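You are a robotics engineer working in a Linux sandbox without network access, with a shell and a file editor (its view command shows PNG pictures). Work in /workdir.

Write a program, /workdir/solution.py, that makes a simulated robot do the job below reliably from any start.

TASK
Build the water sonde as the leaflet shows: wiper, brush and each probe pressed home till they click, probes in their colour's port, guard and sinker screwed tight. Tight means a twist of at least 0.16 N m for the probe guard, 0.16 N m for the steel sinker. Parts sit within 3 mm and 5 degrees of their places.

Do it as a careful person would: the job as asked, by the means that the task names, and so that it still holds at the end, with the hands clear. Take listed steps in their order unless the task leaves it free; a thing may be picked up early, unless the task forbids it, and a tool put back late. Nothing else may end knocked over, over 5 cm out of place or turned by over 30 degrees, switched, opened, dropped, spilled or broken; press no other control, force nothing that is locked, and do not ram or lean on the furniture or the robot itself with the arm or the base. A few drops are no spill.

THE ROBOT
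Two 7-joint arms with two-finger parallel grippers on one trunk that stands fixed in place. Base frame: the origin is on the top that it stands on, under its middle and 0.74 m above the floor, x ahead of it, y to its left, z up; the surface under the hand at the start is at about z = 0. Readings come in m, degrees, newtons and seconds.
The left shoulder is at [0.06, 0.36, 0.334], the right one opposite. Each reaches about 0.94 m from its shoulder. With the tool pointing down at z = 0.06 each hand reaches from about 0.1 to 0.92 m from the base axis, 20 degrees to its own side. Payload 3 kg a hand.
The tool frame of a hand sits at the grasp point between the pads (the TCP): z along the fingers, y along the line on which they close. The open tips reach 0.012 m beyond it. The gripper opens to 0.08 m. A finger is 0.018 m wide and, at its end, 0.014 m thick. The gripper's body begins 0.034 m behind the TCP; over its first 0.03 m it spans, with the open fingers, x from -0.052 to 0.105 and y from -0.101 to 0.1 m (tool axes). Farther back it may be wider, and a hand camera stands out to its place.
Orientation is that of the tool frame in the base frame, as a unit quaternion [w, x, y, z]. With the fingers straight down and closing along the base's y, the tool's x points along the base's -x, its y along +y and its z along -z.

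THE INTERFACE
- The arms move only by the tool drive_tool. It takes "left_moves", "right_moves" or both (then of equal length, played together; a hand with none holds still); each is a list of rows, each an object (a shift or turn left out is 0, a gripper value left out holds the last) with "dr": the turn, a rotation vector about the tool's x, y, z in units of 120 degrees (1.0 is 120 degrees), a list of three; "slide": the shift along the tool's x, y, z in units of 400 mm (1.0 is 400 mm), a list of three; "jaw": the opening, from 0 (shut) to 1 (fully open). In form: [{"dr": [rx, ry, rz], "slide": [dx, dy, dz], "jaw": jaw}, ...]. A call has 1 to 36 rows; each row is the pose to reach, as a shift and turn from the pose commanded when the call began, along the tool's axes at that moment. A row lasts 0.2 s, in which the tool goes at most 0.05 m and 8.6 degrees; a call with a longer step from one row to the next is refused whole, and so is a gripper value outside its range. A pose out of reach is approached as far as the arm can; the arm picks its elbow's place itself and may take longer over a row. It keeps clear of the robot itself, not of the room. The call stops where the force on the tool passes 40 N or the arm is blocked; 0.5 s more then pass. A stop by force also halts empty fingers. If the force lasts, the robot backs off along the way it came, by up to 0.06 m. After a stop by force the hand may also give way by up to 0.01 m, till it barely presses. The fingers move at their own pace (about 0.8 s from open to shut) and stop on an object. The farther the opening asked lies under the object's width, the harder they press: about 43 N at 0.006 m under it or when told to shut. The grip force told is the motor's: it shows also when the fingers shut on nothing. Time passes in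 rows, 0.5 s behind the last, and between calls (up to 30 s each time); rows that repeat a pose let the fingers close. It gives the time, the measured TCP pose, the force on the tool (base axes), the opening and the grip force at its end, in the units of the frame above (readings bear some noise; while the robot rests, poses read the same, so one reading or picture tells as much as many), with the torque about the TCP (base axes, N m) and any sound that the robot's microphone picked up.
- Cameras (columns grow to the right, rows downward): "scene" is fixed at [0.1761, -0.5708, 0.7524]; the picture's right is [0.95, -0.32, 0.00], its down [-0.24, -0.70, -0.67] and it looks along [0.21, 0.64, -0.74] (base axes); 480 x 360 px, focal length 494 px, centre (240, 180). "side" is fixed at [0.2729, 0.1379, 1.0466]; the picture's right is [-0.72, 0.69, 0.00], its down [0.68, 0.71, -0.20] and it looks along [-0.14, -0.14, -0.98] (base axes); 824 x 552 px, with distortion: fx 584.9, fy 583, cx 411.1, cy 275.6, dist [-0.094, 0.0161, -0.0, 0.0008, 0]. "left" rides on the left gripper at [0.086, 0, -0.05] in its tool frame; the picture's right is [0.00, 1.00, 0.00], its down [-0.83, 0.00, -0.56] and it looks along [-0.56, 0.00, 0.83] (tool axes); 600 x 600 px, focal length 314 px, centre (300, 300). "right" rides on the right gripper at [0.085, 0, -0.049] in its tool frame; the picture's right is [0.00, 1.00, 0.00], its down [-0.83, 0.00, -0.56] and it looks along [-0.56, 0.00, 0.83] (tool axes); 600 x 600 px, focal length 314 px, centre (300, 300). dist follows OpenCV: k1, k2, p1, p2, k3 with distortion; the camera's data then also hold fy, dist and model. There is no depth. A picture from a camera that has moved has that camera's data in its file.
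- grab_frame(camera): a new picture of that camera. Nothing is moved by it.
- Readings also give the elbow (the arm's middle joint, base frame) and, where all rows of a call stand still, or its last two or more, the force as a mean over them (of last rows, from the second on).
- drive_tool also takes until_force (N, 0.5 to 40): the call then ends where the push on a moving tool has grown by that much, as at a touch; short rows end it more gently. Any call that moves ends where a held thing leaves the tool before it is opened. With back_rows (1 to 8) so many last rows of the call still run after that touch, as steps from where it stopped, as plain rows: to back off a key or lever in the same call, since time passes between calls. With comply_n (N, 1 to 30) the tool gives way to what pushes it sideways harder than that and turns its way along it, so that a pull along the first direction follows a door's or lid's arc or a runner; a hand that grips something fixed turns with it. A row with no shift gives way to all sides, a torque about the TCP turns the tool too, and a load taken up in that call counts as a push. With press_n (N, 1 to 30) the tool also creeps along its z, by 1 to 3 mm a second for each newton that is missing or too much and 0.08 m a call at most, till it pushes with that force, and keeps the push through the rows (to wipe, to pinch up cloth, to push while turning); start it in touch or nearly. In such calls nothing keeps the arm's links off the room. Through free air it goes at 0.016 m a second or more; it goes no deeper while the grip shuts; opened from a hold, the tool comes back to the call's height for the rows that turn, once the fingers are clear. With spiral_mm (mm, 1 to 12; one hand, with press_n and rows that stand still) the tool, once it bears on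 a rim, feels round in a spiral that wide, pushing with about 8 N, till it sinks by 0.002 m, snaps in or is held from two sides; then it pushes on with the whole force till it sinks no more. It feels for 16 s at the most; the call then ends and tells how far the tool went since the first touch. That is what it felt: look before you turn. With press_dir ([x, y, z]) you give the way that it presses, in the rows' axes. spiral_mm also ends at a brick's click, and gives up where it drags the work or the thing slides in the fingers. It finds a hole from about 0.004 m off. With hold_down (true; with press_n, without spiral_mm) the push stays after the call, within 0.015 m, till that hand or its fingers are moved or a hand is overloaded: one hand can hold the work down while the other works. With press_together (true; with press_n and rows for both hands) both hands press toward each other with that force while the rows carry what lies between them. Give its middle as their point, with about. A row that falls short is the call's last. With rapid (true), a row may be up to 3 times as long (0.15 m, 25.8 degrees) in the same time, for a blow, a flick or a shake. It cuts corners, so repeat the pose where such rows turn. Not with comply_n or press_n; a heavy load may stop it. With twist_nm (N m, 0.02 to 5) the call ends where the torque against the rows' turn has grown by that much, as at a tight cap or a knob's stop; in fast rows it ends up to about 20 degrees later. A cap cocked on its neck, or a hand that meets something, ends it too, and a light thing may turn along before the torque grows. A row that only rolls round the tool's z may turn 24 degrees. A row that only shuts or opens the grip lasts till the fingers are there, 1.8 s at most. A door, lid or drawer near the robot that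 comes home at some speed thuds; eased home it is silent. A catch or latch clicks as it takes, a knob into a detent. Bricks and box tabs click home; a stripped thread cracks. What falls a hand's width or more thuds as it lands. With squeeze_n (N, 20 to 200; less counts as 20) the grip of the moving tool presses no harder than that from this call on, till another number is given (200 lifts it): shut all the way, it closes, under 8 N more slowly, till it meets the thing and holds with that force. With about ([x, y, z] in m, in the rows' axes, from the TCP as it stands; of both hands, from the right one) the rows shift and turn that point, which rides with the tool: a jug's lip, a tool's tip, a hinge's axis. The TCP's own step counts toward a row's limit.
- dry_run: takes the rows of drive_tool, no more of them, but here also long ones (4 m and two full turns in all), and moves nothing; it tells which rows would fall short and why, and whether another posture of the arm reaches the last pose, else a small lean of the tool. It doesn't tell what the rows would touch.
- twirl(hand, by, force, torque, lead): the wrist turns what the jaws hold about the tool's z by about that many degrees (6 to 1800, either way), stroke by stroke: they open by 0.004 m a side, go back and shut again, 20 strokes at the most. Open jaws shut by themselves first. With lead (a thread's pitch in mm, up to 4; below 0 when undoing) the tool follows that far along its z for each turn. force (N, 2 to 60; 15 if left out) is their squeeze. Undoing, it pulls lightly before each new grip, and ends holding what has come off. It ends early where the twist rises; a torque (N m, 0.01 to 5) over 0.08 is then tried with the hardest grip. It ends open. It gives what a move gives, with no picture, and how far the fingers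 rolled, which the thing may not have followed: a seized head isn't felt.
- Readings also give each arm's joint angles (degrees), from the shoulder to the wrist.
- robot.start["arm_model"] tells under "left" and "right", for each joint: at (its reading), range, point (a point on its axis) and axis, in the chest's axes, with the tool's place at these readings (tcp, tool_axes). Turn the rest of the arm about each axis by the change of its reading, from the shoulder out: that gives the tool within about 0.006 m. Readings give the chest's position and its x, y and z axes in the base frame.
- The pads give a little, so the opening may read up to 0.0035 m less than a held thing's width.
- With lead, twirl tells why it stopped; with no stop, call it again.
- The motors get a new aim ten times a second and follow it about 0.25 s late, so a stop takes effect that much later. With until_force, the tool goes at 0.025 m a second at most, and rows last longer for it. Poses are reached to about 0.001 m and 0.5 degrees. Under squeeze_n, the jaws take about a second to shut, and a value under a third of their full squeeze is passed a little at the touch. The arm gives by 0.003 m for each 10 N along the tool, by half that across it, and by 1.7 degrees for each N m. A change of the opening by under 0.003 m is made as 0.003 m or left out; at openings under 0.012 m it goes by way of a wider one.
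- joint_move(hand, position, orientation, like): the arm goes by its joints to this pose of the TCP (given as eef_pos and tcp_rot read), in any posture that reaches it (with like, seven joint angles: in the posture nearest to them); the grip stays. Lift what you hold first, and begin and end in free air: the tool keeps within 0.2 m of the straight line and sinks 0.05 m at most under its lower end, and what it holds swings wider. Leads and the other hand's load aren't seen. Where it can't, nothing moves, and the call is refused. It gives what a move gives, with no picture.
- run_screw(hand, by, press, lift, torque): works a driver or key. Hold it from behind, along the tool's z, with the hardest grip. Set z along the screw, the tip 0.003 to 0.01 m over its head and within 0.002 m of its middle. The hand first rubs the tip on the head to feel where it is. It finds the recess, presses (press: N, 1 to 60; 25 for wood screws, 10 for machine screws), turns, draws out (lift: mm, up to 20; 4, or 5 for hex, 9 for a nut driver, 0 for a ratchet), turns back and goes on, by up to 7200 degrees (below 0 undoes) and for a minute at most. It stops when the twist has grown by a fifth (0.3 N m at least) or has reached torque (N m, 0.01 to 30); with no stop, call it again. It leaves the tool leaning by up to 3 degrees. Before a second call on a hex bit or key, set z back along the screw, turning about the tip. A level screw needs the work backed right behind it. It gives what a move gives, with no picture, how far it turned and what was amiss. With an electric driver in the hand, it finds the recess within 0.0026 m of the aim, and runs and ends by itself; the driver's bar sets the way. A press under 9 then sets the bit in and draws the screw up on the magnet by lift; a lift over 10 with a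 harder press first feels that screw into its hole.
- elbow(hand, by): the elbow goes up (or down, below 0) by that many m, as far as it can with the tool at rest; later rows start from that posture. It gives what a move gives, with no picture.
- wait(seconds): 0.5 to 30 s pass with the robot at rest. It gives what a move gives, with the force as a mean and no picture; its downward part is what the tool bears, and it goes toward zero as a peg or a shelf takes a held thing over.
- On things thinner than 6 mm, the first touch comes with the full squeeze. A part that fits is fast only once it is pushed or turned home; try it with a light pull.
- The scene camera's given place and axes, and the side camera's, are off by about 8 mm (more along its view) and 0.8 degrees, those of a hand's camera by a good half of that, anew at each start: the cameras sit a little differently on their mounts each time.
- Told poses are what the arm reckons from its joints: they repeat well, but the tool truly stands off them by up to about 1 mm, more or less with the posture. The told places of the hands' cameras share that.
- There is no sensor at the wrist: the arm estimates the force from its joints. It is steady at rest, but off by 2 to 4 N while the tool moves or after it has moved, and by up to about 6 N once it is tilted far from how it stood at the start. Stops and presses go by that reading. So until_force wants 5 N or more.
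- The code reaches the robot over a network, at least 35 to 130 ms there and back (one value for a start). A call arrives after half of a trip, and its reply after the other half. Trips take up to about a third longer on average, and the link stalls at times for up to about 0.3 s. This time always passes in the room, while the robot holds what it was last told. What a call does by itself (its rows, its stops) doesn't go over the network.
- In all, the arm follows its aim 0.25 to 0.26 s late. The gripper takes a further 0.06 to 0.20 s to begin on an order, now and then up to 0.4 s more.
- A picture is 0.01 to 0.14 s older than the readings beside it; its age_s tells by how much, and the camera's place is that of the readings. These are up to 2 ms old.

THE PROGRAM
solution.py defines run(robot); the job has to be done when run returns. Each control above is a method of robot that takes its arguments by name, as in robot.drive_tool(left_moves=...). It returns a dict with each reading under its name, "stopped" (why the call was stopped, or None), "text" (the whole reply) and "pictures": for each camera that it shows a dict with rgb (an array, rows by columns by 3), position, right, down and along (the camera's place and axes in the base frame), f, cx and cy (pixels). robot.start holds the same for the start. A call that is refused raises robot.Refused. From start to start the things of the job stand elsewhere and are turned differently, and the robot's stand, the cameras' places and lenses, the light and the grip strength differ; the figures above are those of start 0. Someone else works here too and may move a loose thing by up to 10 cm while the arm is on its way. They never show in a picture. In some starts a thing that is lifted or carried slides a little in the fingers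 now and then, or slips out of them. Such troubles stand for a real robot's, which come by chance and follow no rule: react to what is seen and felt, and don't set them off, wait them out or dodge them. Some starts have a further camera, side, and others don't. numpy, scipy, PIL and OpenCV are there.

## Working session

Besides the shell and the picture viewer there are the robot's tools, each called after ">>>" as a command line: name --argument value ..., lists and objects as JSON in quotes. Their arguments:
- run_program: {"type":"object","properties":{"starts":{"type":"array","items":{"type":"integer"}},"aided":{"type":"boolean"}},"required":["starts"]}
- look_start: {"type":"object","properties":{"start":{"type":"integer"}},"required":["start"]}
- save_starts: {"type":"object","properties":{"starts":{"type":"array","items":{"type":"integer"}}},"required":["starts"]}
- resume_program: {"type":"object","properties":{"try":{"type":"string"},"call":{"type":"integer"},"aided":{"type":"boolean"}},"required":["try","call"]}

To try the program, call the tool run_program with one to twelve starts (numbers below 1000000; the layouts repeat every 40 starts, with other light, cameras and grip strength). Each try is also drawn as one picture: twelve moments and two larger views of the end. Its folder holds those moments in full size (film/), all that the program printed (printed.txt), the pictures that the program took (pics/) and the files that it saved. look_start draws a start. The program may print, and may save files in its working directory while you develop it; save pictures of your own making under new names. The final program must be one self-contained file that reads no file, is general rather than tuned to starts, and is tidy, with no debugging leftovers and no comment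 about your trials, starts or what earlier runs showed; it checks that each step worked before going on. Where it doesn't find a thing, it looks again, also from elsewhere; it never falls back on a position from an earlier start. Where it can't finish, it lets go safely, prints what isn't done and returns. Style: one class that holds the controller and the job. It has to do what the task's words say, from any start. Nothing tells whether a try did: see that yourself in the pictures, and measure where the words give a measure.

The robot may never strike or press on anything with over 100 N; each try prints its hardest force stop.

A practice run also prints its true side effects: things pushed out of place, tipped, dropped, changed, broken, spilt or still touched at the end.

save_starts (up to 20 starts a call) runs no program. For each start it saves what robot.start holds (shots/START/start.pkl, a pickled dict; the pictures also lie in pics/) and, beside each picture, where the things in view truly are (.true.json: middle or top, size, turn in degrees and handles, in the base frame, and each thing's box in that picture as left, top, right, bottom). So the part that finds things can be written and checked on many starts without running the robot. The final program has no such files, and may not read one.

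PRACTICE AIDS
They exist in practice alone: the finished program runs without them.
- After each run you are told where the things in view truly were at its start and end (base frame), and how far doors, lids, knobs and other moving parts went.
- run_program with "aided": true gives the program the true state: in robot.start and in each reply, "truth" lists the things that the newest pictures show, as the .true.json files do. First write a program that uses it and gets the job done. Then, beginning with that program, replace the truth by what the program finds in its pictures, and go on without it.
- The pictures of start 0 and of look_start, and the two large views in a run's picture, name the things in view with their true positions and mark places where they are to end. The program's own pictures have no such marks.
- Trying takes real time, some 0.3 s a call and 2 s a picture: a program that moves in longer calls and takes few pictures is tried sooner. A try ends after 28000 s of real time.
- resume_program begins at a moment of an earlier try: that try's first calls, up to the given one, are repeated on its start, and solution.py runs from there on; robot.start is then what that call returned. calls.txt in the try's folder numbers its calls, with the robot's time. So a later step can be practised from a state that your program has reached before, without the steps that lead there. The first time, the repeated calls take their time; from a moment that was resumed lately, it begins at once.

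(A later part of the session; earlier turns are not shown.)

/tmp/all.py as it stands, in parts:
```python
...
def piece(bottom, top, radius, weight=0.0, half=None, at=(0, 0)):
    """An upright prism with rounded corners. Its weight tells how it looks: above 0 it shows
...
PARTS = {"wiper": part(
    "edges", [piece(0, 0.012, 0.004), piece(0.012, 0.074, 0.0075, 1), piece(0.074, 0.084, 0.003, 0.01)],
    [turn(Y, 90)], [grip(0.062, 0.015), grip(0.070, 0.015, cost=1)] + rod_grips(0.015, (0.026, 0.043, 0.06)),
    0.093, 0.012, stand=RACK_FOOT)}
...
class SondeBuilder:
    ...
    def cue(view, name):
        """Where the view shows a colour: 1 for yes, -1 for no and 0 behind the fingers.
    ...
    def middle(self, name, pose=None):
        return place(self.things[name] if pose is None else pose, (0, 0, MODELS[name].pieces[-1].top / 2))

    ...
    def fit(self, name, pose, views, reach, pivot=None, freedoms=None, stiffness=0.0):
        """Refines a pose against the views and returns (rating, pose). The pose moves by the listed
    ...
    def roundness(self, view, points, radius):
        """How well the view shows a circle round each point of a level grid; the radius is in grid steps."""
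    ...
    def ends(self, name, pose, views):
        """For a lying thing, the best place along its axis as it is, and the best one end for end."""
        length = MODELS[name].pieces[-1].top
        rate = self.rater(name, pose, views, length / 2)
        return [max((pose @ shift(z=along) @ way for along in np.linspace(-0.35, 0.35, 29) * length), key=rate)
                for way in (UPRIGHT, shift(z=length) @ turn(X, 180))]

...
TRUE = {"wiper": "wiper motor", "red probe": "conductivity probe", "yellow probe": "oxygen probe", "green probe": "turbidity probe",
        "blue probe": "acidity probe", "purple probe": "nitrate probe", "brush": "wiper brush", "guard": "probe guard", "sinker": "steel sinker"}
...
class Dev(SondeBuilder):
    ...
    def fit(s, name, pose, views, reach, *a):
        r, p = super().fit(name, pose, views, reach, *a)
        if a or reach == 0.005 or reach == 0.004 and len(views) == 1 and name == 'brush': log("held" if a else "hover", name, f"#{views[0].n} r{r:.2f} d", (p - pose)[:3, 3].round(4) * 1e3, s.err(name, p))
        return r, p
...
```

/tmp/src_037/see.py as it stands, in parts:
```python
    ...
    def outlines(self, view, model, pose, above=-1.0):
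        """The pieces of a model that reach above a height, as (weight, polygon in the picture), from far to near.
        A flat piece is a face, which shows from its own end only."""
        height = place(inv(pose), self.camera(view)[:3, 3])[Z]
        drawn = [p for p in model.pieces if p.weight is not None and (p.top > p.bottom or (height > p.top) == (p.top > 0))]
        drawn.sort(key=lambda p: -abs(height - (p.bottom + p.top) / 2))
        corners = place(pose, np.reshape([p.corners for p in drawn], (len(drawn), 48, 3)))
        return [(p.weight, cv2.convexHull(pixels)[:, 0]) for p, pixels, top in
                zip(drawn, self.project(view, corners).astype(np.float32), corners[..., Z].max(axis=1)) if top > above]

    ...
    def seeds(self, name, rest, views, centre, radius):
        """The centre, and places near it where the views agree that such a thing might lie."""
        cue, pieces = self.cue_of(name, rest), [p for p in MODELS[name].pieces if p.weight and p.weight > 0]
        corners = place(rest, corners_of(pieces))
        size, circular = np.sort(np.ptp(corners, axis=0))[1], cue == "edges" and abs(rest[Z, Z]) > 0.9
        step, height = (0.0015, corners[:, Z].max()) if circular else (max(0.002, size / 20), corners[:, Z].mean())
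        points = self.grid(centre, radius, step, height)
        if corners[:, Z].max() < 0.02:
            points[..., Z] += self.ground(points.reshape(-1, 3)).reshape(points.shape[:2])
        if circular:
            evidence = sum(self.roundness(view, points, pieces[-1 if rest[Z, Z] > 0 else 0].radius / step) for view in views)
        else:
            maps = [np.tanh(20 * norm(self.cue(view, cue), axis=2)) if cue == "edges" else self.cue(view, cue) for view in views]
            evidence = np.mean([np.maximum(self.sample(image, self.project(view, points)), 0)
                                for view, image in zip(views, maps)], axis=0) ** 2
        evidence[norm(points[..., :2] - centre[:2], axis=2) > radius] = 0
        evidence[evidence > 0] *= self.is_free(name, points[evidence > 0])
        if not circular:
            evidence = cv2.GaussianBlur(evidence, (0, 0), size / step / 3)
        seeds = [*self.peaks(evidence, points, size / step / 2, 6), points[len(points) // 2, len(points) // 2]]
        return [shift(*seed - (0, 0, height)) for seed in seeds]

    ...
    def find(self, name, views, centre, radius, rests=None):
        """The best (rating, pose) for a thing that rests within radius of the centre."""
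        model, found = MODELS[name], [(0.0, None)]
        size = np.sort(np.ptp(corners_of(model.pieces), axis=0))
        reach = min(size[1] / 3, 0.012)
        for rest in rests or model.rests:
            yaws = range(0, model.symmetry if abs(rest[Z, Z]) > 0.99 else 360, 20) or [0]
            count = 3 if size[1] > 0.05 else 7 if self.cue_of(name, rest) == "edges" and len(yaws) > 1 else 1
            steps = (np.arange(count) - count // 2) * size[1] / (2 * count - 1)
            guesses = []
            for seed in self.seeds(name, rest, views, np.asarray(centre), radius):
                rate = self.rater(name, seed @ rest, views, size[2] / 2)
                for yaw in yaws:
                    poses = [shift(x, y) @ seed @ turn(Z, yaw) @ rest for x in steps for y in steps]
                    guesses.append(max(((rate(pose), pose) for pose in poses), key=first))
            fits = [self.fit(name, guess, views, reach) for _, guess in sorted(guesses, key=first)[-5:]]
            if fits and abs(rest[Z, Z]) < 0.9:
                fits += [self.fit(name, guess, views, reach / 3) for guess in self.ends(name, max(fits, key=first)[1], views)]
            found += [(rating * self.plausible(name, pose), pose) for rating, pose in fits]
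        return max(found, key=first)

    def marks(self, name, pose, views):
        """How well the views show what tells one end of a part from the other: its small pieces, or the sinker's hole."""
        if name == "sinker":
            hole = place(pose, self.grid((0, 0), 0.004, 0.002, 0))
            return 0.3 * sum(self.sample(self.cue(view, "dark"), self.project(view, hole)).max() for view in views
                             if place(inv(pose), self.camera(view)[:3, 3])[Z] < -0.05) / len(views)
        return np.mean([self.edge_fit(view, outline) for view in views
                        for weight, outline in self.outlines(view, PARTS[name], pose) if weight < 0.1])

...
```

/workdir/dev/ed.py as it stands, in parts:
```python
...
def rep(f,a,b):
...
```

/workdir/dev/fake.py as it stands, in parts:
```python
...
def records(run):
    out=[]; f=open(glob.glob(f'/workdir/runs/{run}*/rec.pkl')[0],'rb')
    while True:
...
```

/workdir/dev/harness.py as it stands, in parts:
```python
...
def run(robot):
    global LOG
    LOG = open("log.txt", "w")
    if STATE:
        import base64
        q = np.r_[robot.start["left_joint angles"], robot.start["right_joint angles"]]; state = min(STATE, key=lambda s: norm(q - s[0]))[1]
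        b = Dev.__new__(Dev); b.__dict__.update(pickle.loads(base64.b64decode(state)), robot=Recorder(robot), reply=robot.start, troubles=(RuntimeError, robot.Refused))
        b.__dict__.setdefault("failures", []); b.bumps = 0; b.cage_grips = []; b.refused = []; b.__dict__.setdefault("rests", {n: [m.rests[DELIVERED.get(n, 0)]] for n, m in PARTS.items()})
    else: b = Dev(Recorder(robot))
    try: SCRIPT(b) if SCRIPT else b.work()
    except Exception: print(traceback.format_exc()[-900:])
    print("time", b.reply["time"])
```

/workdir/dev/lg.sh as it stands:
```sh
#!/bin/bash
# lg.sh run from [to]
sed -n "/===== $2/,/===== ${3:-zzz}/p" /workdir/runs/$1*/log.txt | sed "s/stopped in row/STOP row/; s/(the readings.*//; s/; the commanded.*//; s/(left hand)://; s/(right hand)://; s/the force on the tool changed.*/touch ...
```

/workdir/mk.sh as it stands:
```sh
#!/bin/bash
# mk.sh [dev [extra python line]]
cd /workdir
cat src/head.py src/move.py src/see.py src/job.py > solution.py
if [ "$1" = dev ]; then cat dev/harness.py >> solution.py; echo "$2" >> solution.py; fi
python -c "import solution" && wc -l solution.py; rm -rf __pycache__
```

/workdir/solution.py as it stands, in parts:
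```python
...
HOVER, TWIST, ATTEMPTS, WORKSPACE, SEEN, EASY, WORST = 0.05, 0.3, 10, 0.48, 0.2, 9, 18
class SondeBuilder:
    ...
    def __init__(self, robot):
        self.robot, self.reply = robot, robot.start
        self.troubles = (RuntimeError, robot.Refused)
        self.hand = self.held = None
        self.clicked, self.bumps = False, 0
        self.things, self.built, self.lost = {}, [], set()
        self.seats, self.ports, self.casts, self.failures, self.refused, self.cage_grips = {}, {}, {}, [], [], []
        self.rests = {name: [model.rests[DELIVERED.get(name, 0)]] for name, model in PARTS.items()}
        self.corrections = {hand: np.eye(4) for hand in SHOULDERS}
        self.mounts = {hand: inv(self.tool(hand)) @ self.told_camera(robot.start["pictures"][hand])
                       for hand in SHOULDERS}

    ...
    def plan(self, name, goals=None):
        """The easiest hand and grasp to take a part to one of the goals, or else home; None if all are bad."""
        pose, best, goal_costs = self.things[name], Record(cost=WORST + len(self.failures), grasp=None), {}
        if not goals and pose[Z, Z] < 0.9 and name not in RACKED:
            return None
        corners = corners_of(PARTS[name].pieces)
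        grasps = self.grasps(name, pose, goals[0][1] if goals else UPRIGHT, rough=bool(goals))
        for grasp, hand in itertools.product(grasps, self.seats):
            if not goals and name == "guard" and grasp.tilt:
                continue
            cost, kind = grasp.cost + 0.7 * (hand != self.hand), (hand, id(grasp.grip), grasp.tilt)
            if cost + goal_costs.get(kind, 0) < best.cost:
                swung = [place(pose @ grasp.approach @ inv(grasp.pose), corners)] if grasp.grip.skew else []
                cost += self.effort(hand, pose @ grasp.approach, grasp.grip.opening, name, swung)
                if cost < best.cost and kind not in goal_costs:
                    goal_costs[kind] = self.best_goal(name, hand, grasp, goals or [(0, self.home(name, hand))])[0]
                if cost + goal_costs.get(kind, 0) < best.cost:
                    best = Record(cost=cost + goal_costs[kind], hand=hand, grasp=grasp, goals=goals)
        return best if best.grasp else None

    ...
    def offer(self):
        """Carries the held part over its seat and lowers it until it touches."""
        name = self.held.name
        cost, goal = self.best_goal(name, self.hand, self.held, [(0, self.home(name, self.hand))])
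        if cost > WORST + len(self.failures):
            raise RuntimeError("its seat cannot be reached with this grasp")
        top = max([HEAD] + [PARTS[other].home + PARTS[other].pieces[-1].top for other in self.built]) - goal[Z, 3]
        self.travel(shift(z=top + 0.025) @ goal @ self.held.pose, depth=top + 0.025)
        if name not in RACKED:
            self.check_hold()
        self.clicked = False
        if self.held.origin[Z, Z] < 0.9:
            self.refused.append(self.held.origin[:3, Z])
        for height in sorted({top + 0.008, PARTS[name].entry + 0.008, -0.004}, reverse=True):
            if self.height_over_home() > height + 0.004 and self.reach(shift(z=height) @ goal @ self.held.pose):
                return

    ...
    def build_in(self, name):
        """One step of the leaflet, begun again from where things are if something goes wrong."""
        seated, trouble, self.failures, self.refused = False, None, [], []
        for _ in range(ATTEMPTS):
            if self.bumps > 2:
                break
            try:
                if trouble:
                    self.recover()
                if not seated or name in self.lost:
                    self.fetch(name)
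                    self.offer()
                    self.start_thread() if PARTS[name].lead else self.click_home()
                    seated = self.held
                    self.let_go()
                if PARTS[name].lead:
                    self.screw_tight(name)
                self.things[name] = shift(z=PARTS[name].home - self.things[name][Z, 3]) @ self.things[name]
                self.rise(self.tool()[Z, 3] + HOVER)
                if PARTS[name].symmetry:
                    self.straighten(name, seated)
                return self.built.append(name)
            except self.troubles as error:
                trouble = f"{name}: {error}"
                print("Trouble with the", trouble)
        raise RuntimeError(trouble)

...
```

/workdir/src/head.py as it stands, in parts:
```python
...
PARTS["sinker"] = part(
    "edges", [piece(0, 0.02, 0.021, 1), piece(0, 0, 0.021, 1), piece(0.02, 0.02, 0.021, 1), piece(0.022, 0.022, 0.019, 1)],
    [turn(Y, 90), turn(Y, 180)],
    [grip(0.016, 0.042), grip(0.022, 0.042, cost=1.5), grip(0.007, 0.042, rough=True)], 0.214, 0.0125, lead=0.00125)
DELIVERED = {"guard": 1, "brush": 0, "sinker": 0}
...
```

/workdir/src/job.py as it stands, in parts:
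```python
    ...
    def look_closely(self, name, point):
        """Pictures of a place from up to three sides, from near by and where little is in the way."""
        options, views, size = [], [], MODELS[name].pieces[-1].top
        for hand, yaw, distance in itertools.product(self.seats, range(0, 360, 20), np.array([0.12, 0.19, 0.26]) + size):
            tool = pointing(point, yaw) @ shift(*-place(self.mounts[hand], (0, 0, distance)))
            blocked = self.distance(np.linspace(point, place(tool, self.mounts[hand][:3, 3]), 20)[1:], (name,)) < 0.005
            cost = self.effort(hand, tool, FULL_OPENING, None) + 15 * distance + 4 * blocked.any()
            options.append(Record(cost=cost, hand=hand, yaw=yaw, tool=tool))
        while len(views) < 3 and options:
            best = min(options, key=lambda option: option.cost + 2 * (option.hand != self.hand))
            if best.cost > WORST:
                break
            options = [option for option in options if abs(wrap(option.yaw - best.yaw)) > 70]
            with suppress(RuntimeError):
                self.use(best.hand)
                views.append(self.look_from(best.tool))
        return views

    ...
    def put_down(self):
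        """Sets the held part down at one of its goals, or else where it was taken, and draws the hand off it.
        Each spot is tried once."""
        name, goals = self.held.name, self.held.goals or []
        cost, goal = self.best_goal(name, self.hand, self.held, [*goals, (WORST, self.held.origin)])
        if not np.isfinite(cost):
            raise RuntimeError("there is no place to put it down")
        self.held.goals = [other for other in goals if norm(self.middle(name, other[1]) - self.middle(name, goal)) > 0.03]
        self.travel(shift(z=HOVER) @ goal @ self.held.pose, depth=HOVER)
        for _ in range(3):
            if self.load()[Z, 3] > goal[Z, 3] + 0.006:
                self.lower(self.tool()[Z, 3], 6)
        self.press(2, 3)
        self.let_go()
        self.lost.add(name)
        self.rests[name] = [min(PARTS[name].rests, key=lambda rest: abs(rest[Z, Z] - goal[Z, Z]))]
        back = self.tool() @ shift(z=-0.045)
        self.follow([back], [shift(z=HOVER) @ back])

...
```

```bash
cd /workdir; cat dev/fake.py; cat dev/tl.py; ls runs/043_start211 runs/033_start112
```

```text
import sys,pickle,glob,time,json
src=''.join(open(f'/workdir/{f}.py').read() for f in('src/head','src/move','src/see','src/job','dev/harness'))
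open('/tmp/all.py','w').write(src); exec(compile(src,'/tmp/all.py','exec'))
class Refused(Exception): pass
def records(run):
    out=[]; f=open(glob.glob(f'/workdir/runs/{run}*/rec.pkl')[0],'rb')
    while True:
        try: out.append(pickle.load(f))
        except EOFError: return out
def decode(reply): return dict(reply,pictures={c:dict(p,rgb=cv2.imdecode(p['rgb'],1)) for c,p in reply['pictures'].items()})
class Replay:
    """Plays back a recorded try; stops where the program leaves the record."""
    def __init__(s,run,upto=10**9):
        s.rec=records(run); s.start=decode(s.rec[0][2]); s.Refused=Refused; s.n=0; s.truth={}; s.upto=upto
    def __getattr__(s,name):
        def call(**kw):
            s.n+=1
            if s.n>=len(s.rec) or s.n>s.upto or s.rec[s.n][0]!=name: raise EOFError(s.n)
            r=s.rec[s.n][2]
            if isinstance(r,str): raise Refused(r)
            for t in r.get('truth') or []: s.truth[t['name']]=t
            return decode(r)
        return call
def draw(b,view,items,s=2):
    im=np.clip(view.rgb[...,::-1]*170/np.median(view.light),0,255).astype(np.uint8); im[~view.clear]=im[~view.clear]*0.75; im=cv2.resize(im,None,fx=s,fy=s,interpolation=cv2.INTER_CUBIC)
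    for n,p in items:
        if p is not None:
            for w,o in b.outlines(view,MODELS[n],p): cv2.polylines(im,[np.round(((o+.5)*s-.5)*16).astype(np.int32)],True,(0,255,255),1,cv2.LINE_AA,4)
    return np.ascontiguousarray(im[::-1,::-1])
def allviews(run,b=None):
    """Every picture of a try as a view, with the call number and the truth at that time."""
    rec=records(run); b=b or Dev(Record(start=decode(rec[0][2]),Refused=Refused,truth={},n=0)); last=rec[0][2]; V=[]
    for n,(name,kw,r) in enumerate(rec):
        if isinstance(r,str): continue
        if 'left_finger_gap' in r: last=r
        if name=='grab_frame':
            h=kw['camera']; v=b.make_view(decode(r)['pictures'][h],h,last[h+'_finger_gap']); v.n=n; v.truth={t['name']:t for t in r.get('truth') or []}; V.append(v)
    return b,V
def surveyed(run):
    """Replays the calibration of a try and returns the builder and all views."""
    class D(Dev):
        def find_leaflet(s,views): raise EOFError
    global LOG
    LOG=open('/dev/null','w'); b=D(Replay(run))
    try: b.survey()
    except EOFError: pass
    b.__class__=Dev; LOG=None
    return allviews(run,b)
def true_guard(t): return shift(*t['centre'][:2],0.0425)@turn(Z,t['yaw']-90)@turn(Y,90)@shift(z=-0.0655)
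def crop(b,v,im,point,half,size=300):
    c=b.project(v,np.array(point)); r=half*v.f/norm(b.camera(v)[:3,3]-point); s=im.shape[0]/600
    c=(599-c+.5)*s; k=size/(2*r*s); return cv2.warpAffine(im,np.array([[k,0,size/2-k*c[0]],[0,k,size/2-k*c[1]]]),(size,size),flags=cv2.INTER_CUBIC)
def restored(path):
    b=Dev.__new__(Dev); b.__dict__.update(pickle.load(open(path,"rb")),robot=Record(truth={},n=0),cage_grips=[],bumps=0); return b
def drops(run):
    """The practice drops of a try, each with its builder and views."""
    path=glob.glob(f'/workdir/runs/{run}*/drops.pkl')[0]; D=pickle.load(open(path,'rb')); rec=records(run); out=[]
    for d in D:
        b=Dev.__new__(Dev); b.__dict__.update(pickle.loads(d['state']),robot=Record(truth={TRUE[d['name']]:d['truth']},n=0),refused=[]); d=Record(**d); d.b=b; d.run=run
        def view(n):
            h=rec[n][1]['camera']; v=b.make_view(decode(rec[n][2])['pictures'][h],h,0.08); v.n=n; return v
        d.far=[view(n) for n in d.far]; d.near=[view(n) for n in d.near]; d.c=np.array(d.truth['centre'])
        if d.c[2]>0: out.append(d)
    return out
from fake import *
# timeline of true places: tl.py run name,name [from]
rec=records(sys.argv[1]); names=sys.argv[2].split(','); last={}
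for n,(name,kw,r) in enumerate(rec):
    if isinstance(r,str) or n<int((sys.argv[3:] or [0])[0]) or n>int((sys.argv[4:] or [9999])[0]): continue
    for t in r.get('truth') or []:
        for k in names:
            if TRUE.get(k,k)==t['name'] and (k not in last or norm(np.subtract(last[k],t['centre']))>0.0015): last[k]=t['centre']; print(f"#{n} {k} {t['centre']} tilt {t['tilt']} yaw {t['yaw']}")
runs/033_start112:
calls.txt
film
film.png
log.txt
pics
printed.txt
rec.pkl
solution.py
state_111.pkl
state_128.pkl
state_148.pkl
state_169.pkl
state_210.pkl
state_290.pkl
state_57.pkl
state_75.pkl
state_92.pkl

runs/043_start211:
calls.txt
film
film.png
log.txt
pics
printed.txt
rec.pkl
solution.py
state_0.pkl
state_102.pkl
state_128.pkl
state_149.pkl
state_172.pkl
state_197.pkl
state_52.pkl
```

```bash
cd /workdir; W=170 dev/lg.sh 043 green blue | head -60
```

```text
===== green probe after call 128
plan green probe 0 right tilt 0 w 0.014 skew 0 cost 2.5 2.9s
  #130 t254.4 r 12  p[0.3563 0.2587 0.1168] F[-0 0 1] Tz0.19 g0.0297 q[55 39 11 95 -9 47 -95]
hover green probe #131 r0.90 d [-0.4  1.4  0. ] err[-0.4 1.2 0.0] yaw 0.0 true -114.0 tilt 0
  #132 t256.6 r 6 {uf: 8} p[0.3546 0.2597 0.0957] F[0 -2 1] Tz0.14 g0.0297 q[55 42 11 94 -10 46 -94]
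  #133 t258.7 r 8 {uf: 8} p[0.3544 0.2603 0.0665] F[0 -1 0] Tz0.14 g0.0297 q[55 45 10 94 -11 42 -94]
  #134 t259.9 r 1  p[0.3543 0.2603 0.0667] F[-0 -1 1] Tz0.17 g0.0138 q[55 45 10 94 -11 42 -94]
  #135 t260.9 r 2  p[0.3537 0.2601 0.1158] F[0 1 -1] Tz-0.01 g0.0138 q[54 40 12 95 -10 46 -94]
  #137 t264.2 r 12  p[0.3172 0.0212 0.2604] F[-1 1 -0] Tz0.12 g0.0138 q[38 -10 18 141 5 49 -176]
  #138 t265.8 r 5 {uf: 7} p[0.3157 0.0203 0.2411] F[1 1 1] Tz0.17 g0.0138 q[38 -8 18 142 4 46 -175]
  #139 t270.0 r 18 {uf: 7} p[0.3163 0.0202 0.1700] F[-0 -1 0] Tz0.10 g0.0138 q[37 1 19 145 0 34 -172]
  #140 t271.6 r 7 {uf: 7} p[0.3163 0.0201 0.1614] F[-0 -0 0] Tz0.04 g0.0138 q[37 2 19 145 -1 33 -172] STOP row 5  touch
  #141 t272.9 r 4 {press_n: 12} p[0.3163 0.0203 0.1614] F[-1 -2 12] Tz-0.04 g0.0138 q[37 2 19 145 -1 33 -172]
held green probe #142 r0.57 d [ 3.9  5.2 -0. ] err[-2.1 -1.4 -0.3] yaw 63.4 true -53.0 tilt 0
  #143 t273.9 r 1  p[0.3155 0.0198 0.1639] F[1 -1 -0] Tz0.04 g0.0138 q[37 2 19 145 -0 33 -172]
  #144 t274.7 r 1  p[0.3170 0.0197 0.1679] F[-1 -0 0] Tz0.16 g0.0138 q[37 4 19 140 -0 43 -172]
  #145 t276.5 r 5 {uf: 7} p[0.3172 0.0204 0.1540] F[0 1 0] Tz0.09 g0.0138 q[37 6 19 140 -1 41 -172] STOP row 5  touch
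  #146 t278.6 r 8 {press_n: 30} p[0.3167 0.0201 0.1492] F[-5 -4 30] Tz0.13 g0.0138 q[36 6 19 141 -2 40 -172] heard: snap
  #147 t280.4 r 6 {press_n: 2} p[0.3168 0.0198 0.1493] F[-0 4 2] Tz0.15 g0.0138 q[36 6 19 141 -1 40 -172]
note green probe [0.3141 0.0176 0.0929] err[-1.0 -0.5 -0.1] yaw 63.4 true -53.0 tilt 4
  #148 t281.9 r 1  p[0.3168 0.0197 0.1482] F[-0 1 2] Tz0.13 g0.0217 q[36 6 19 141 -2 40 -172]
  #149 t282.9 r 2  p[0.3164 0.0190 0.1984] F[-1 1 1] Tz-0.01 g0.0217 q[36 -0 20 140 2 48 -174]
===== blue probe after call 149
```

```bash
cd /workdir; cat > /tmp/a.py <<'E'
from fake import *
for d in sorted(glob.glob('/workdir/runs/043*')+glob.glob('/workdir/runs/033*')):
    run=d.split('/')[-1]; T={}
    for name,kw,r in records(run):
        if isinstance(r,str): continue
        for t in r.get('truth') or []: T[t['name']]=t
    print(run,' '.join(f"{n[:2]}:{T[TRUE[n]]['tilt']}/{T[TRUE[n]]['centre'][2]:.3f}" for n in PARTS if TRUE[n] in T))
E
/tmp/py /tmp/a.py; /tmp/py tl.py 043 "green probe" 130
```

```text
033_start112 wi:1/0.135 re:1/0.130 ye:1/0.130 gr:0/0.130 bl:1/0.130 pu:1/0.130 br:1/0.176 gu:0/0.161 si:0/0.225
033_start113 wi:0/0.135 re:2/0.130 ye:1/0.130 gr:2/0.130 bl:1/0.130 pu:1/0.130 br:0/0.176 gu:0/0.161 si:0/0.225
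033_start114 wi:0/0.135 re:1/0.130 ye:0/0.130 gr:0/0.130 bl:0/0.130 pu:1/0.130 br:0/0.176 gu:0/0.161 si:0/0.225
033_start115 wi:0/0.135 re:2/0.130 ye:1/0.130 gr:0/0.130 bl:1/0.130 pu:1/0.130 br:0/0.176 gu:0/0.161 si:0/0.225
033_start116 wi:0/0.135 re:1/0.130 ye:0/0.130 gr:0/0.130 bl:0/0.130 pu:0/0.130 br:0/0.176 gu:0/0.161 si:0/0.225
033_start117 wi:1/0.135 re:1/0.130 ye:2/0.130 gr:1/0.130 bl:1/0.130 pu:0/0.130 br:1/0.176 gu:0/0.161 si:0/0.225
033_start118 wi:1/0.135 re:0/0.130 ye:1/0.130 gr:2/0.130 bl:2/0.130 pu:1/0.130 br:1/0.176 gu:0/0.161 si:0/0.225
033_start119 wi:0/0.135 re:0/0.130 ye:2/0.130 gr:1/0.130 bl:1/0.130 pu:1/0.130 br:0/0.176 gu:0/0.161 si:0/0.225
033_start122 wi:0/0.135 re:1/0.130 ye:1/0.130 gr:1/0.130 bl:1/0.130 pu:0/0.130 br:0/0.176 gu:90/0.042 si:0/0.011
033_start127 wi:1/0.135 re:1/0.130 ye:0/0.130 gr:0/0.130 bl:1/0.130 pu:0/0.130 br:1/0.176 gu:0/0.161 si:0/0.225
033_start129 wi:0/0.135 re:2/0.130 ye:1/0.130 gr:0/0.130 bl:0/0.130 pu:0/0.130 br:0/0.176 gu:0/0.161 si:0/0.225
033_start134 wi:1/0.135 re:0/0.130 ye:1/0.130 gr:1/0.130 bl:1/0.130 pu:0/0.130 br:1/0.176 gu:0/0.161 si:0/0.225
043_start211 wi:1/0.135 re:2/0.130 ye:1/0.130 gr:1/0.131 bl:1/0.130 pu:1/0.130 br:1/0.176 gu:90/0.043 si:0/0.011
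#130 green probe [0.355, 0.259, 0.047] tilt 0 yaw -114.0
#135 green probe [0.354, 0.26, 0.096] tilt 0 yaw -116.0
#136 green probe [0.355, 0.261, 0.097] tilt 0 yaw -116.0
#137 green probe [0.318, 0.022, 0.241] tilt 0 yaw -53.0
#138 green probe [0.316, 0.021, 0.222] tilt 0 yaw -53.0
#139 green probe [0.317, 0.021, 0.151] tilt 0 yaw -53.0
#140 green probe [0.317, 0.021, 0.142] tilt 0 yaw -53.0
#143 green probe [0.316, 0.02, 0.145] tilt 0 yaw -53.0
#144 green probe [0.316, 0.019, 0.149] tilt 7 yaw -53.0
#145 green probe [0.316, 0.019, 0.135] tilt 5 yaw -53.0
#146 green probe [0.315, 0.019, 0.13] tilt 4 yaw -53.0
#148 green probe [0.314, 0.018, 0.131] tilt 1 yaw -53.0
```

```bash
cd /workdir; cat > /tmp/e.py <<'E'
from ed import *
rep('job','Record(cost=WORST + len(self.failures), grasp=None)','Record(cost=WORST + self.setbacks, grasp=None)')
rep('job','if cost > WORST + len(self.failures):','if cost > WORST + self.setbacks:')
rep('job','''        for _ in range(ATTEMPTS):
            if self.bumps > 2:''','''        for attempt in range(ATTEMPTS):
            self.setbacks = attempt
            if self.bumps > 2:''')
rep('move','self.clicked, self.bumps = False, 0','self.clicked, self.bumps, self.setbacks = False, 0, 0')
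E
cat dev/ed.py; /tmp/py /tmp/e.py; sed -i 's/b.bumps = 0; b.cage_grips/b.bumps = b.setbacks = 0; b.cage_grips/' dev/harness.py; sed -i 's/cage_grips=\[\],bumps=0/cage_grips=[],bumps=0,setbacks=0/' dev/fake.py; ./mk.sh; awk 'length>120{print FILENAME":"FNR": "length}' src/*.py; python -m pyflakes solution.py; python -m pycodestyle --max-line-length=120 solution.py 2>&1 | head
```

```text
def sub(f,a,b):
    s=open(f'/workdir/src/{f}.py').read(); assert s.count(a)==1,(f,s.count(a),a); open(f'/workdir/src/{f}.py','w').write(s.replace(a,b))
def between(f,a,b,new):
    s=open(f'/workdir/src/{f}.py').read(); i=s.index(a); j=s.index(b,i); open(f'/workdir/src/{f}.py','w').write(s[:i]+new+s[j:])
def rep(f,a,b):
    p=f'/workdir/src/{f}.py'; s=open(p).read(); assert s.count(a)==1,(f,a,s.count(a)); open(p,'w').write(s.replace(a,b))
1428 solution.py
src/head.py:204: 123
src/job.py:22: 121
src/job.py:375: 122
src/see.py:81: 123
src/see.py:237: 125
src/see.py:239: 129
src/see.py:290: 126
src/see.py:295: 122
python3.13: No module named pycodestyle
python3.13: No module named pyflakes
```

```bash
cd /workdir; cat > /tmp/e.py <<'E'
from ed import *
rep('head','''    "edges", [piece(0, 0.02, 0.021, 1), piece(0, 0, 0.021, 1), piece(0.02, 0.02, 0.021, 1), piece(0.022, 0.022, 0.019, 1)],
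''','''    "edges", [piece(0, 0.02, 0.021, 1), piece(0, 0, 0.021, 1), piece(0.02, 0.02, 0.021, 1),
              piece(0.022, 0.022, 0.019, 1)],
''')
rep('job','''        for hand, yaw, distance in itertools.product(self.seats, range(0, 360, 20), np.array([0.12, 0.19, 0.26]) + size):
''','''        distances = np.array([0.12, 0.19, 0.26]) + size
        for hand, yaw, distance in itertools.product(self.seats, range(0, 360, 20), distances):
''')
rep('job','''        self.held.goals = [other for other in goals if norm(self.middle(name, other[1]) - self.middle(name, goal)) > 0.03]
''','''        spot = self.middle(name, goal)
        self.held.goals = [other for other in goals if norm(self.middle(name, other[1]) - spot) > 0.03]
''')
rep('see','''        drawn = [p for p in model.pieces if p.weight is not None and (p.top > p.bottom or (height > p.top) == (p.top > 0))]
''','''        drawn = [p for p in model.pieces
                 if p.weight is not None and (p.top > p.bottom or (height > p.top) == (p.top > 0))]
''')
rep('see','''            evidence = sum(self.roundness(view, points, pieces[-1 if rest[Z, Z] > 0 else 0].radius / step) for view in views)
        else:
            maps = [np.tanh(20 * norm(self.cue(view, cue), axis=2)) if cue == "edges" else self.cue(view, cue) for view in views]
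''','''            face = pieces[-1 if rest[Z, Z] > 0 else 0]
            evidence = sum(self.roundness(view, points, face.radius / step) for view in views)
        else:
            maps = [self.cue(view, cue) for view in views]
            if cue == "edges":
                maps = [np.tanh(20 * norm(slopes, axis=2)) for slopes in maps]
''')
rep('see','''                fits += [self.fit(name, guess, views, reach / 3) for guess in self.ends(name, max(fits, key=first)[1], views)]
''','''                ends = self.ends(name, max(fits, key=first)[1], views)
                fits += [self.fit(name, guess, views, reach / 3) for guess in ends]
''')
rep('see','''        """How well the views show what tells one end of a part from the other: its small pieces, or the sinker's hole."""
''','''        """How well the views show what tells a part's ends apart: its small pieces, or the sinker's hole."""
''')
E
/tmp/py /tmp/e.py; ./mk.sh dev; awk 'length>120{print FILENAME":"FNR": "length}' src/*.py; rm -rf /tmp/src_044; cp -r src /tmp/src_044
```

```text
1525 solution.py
```

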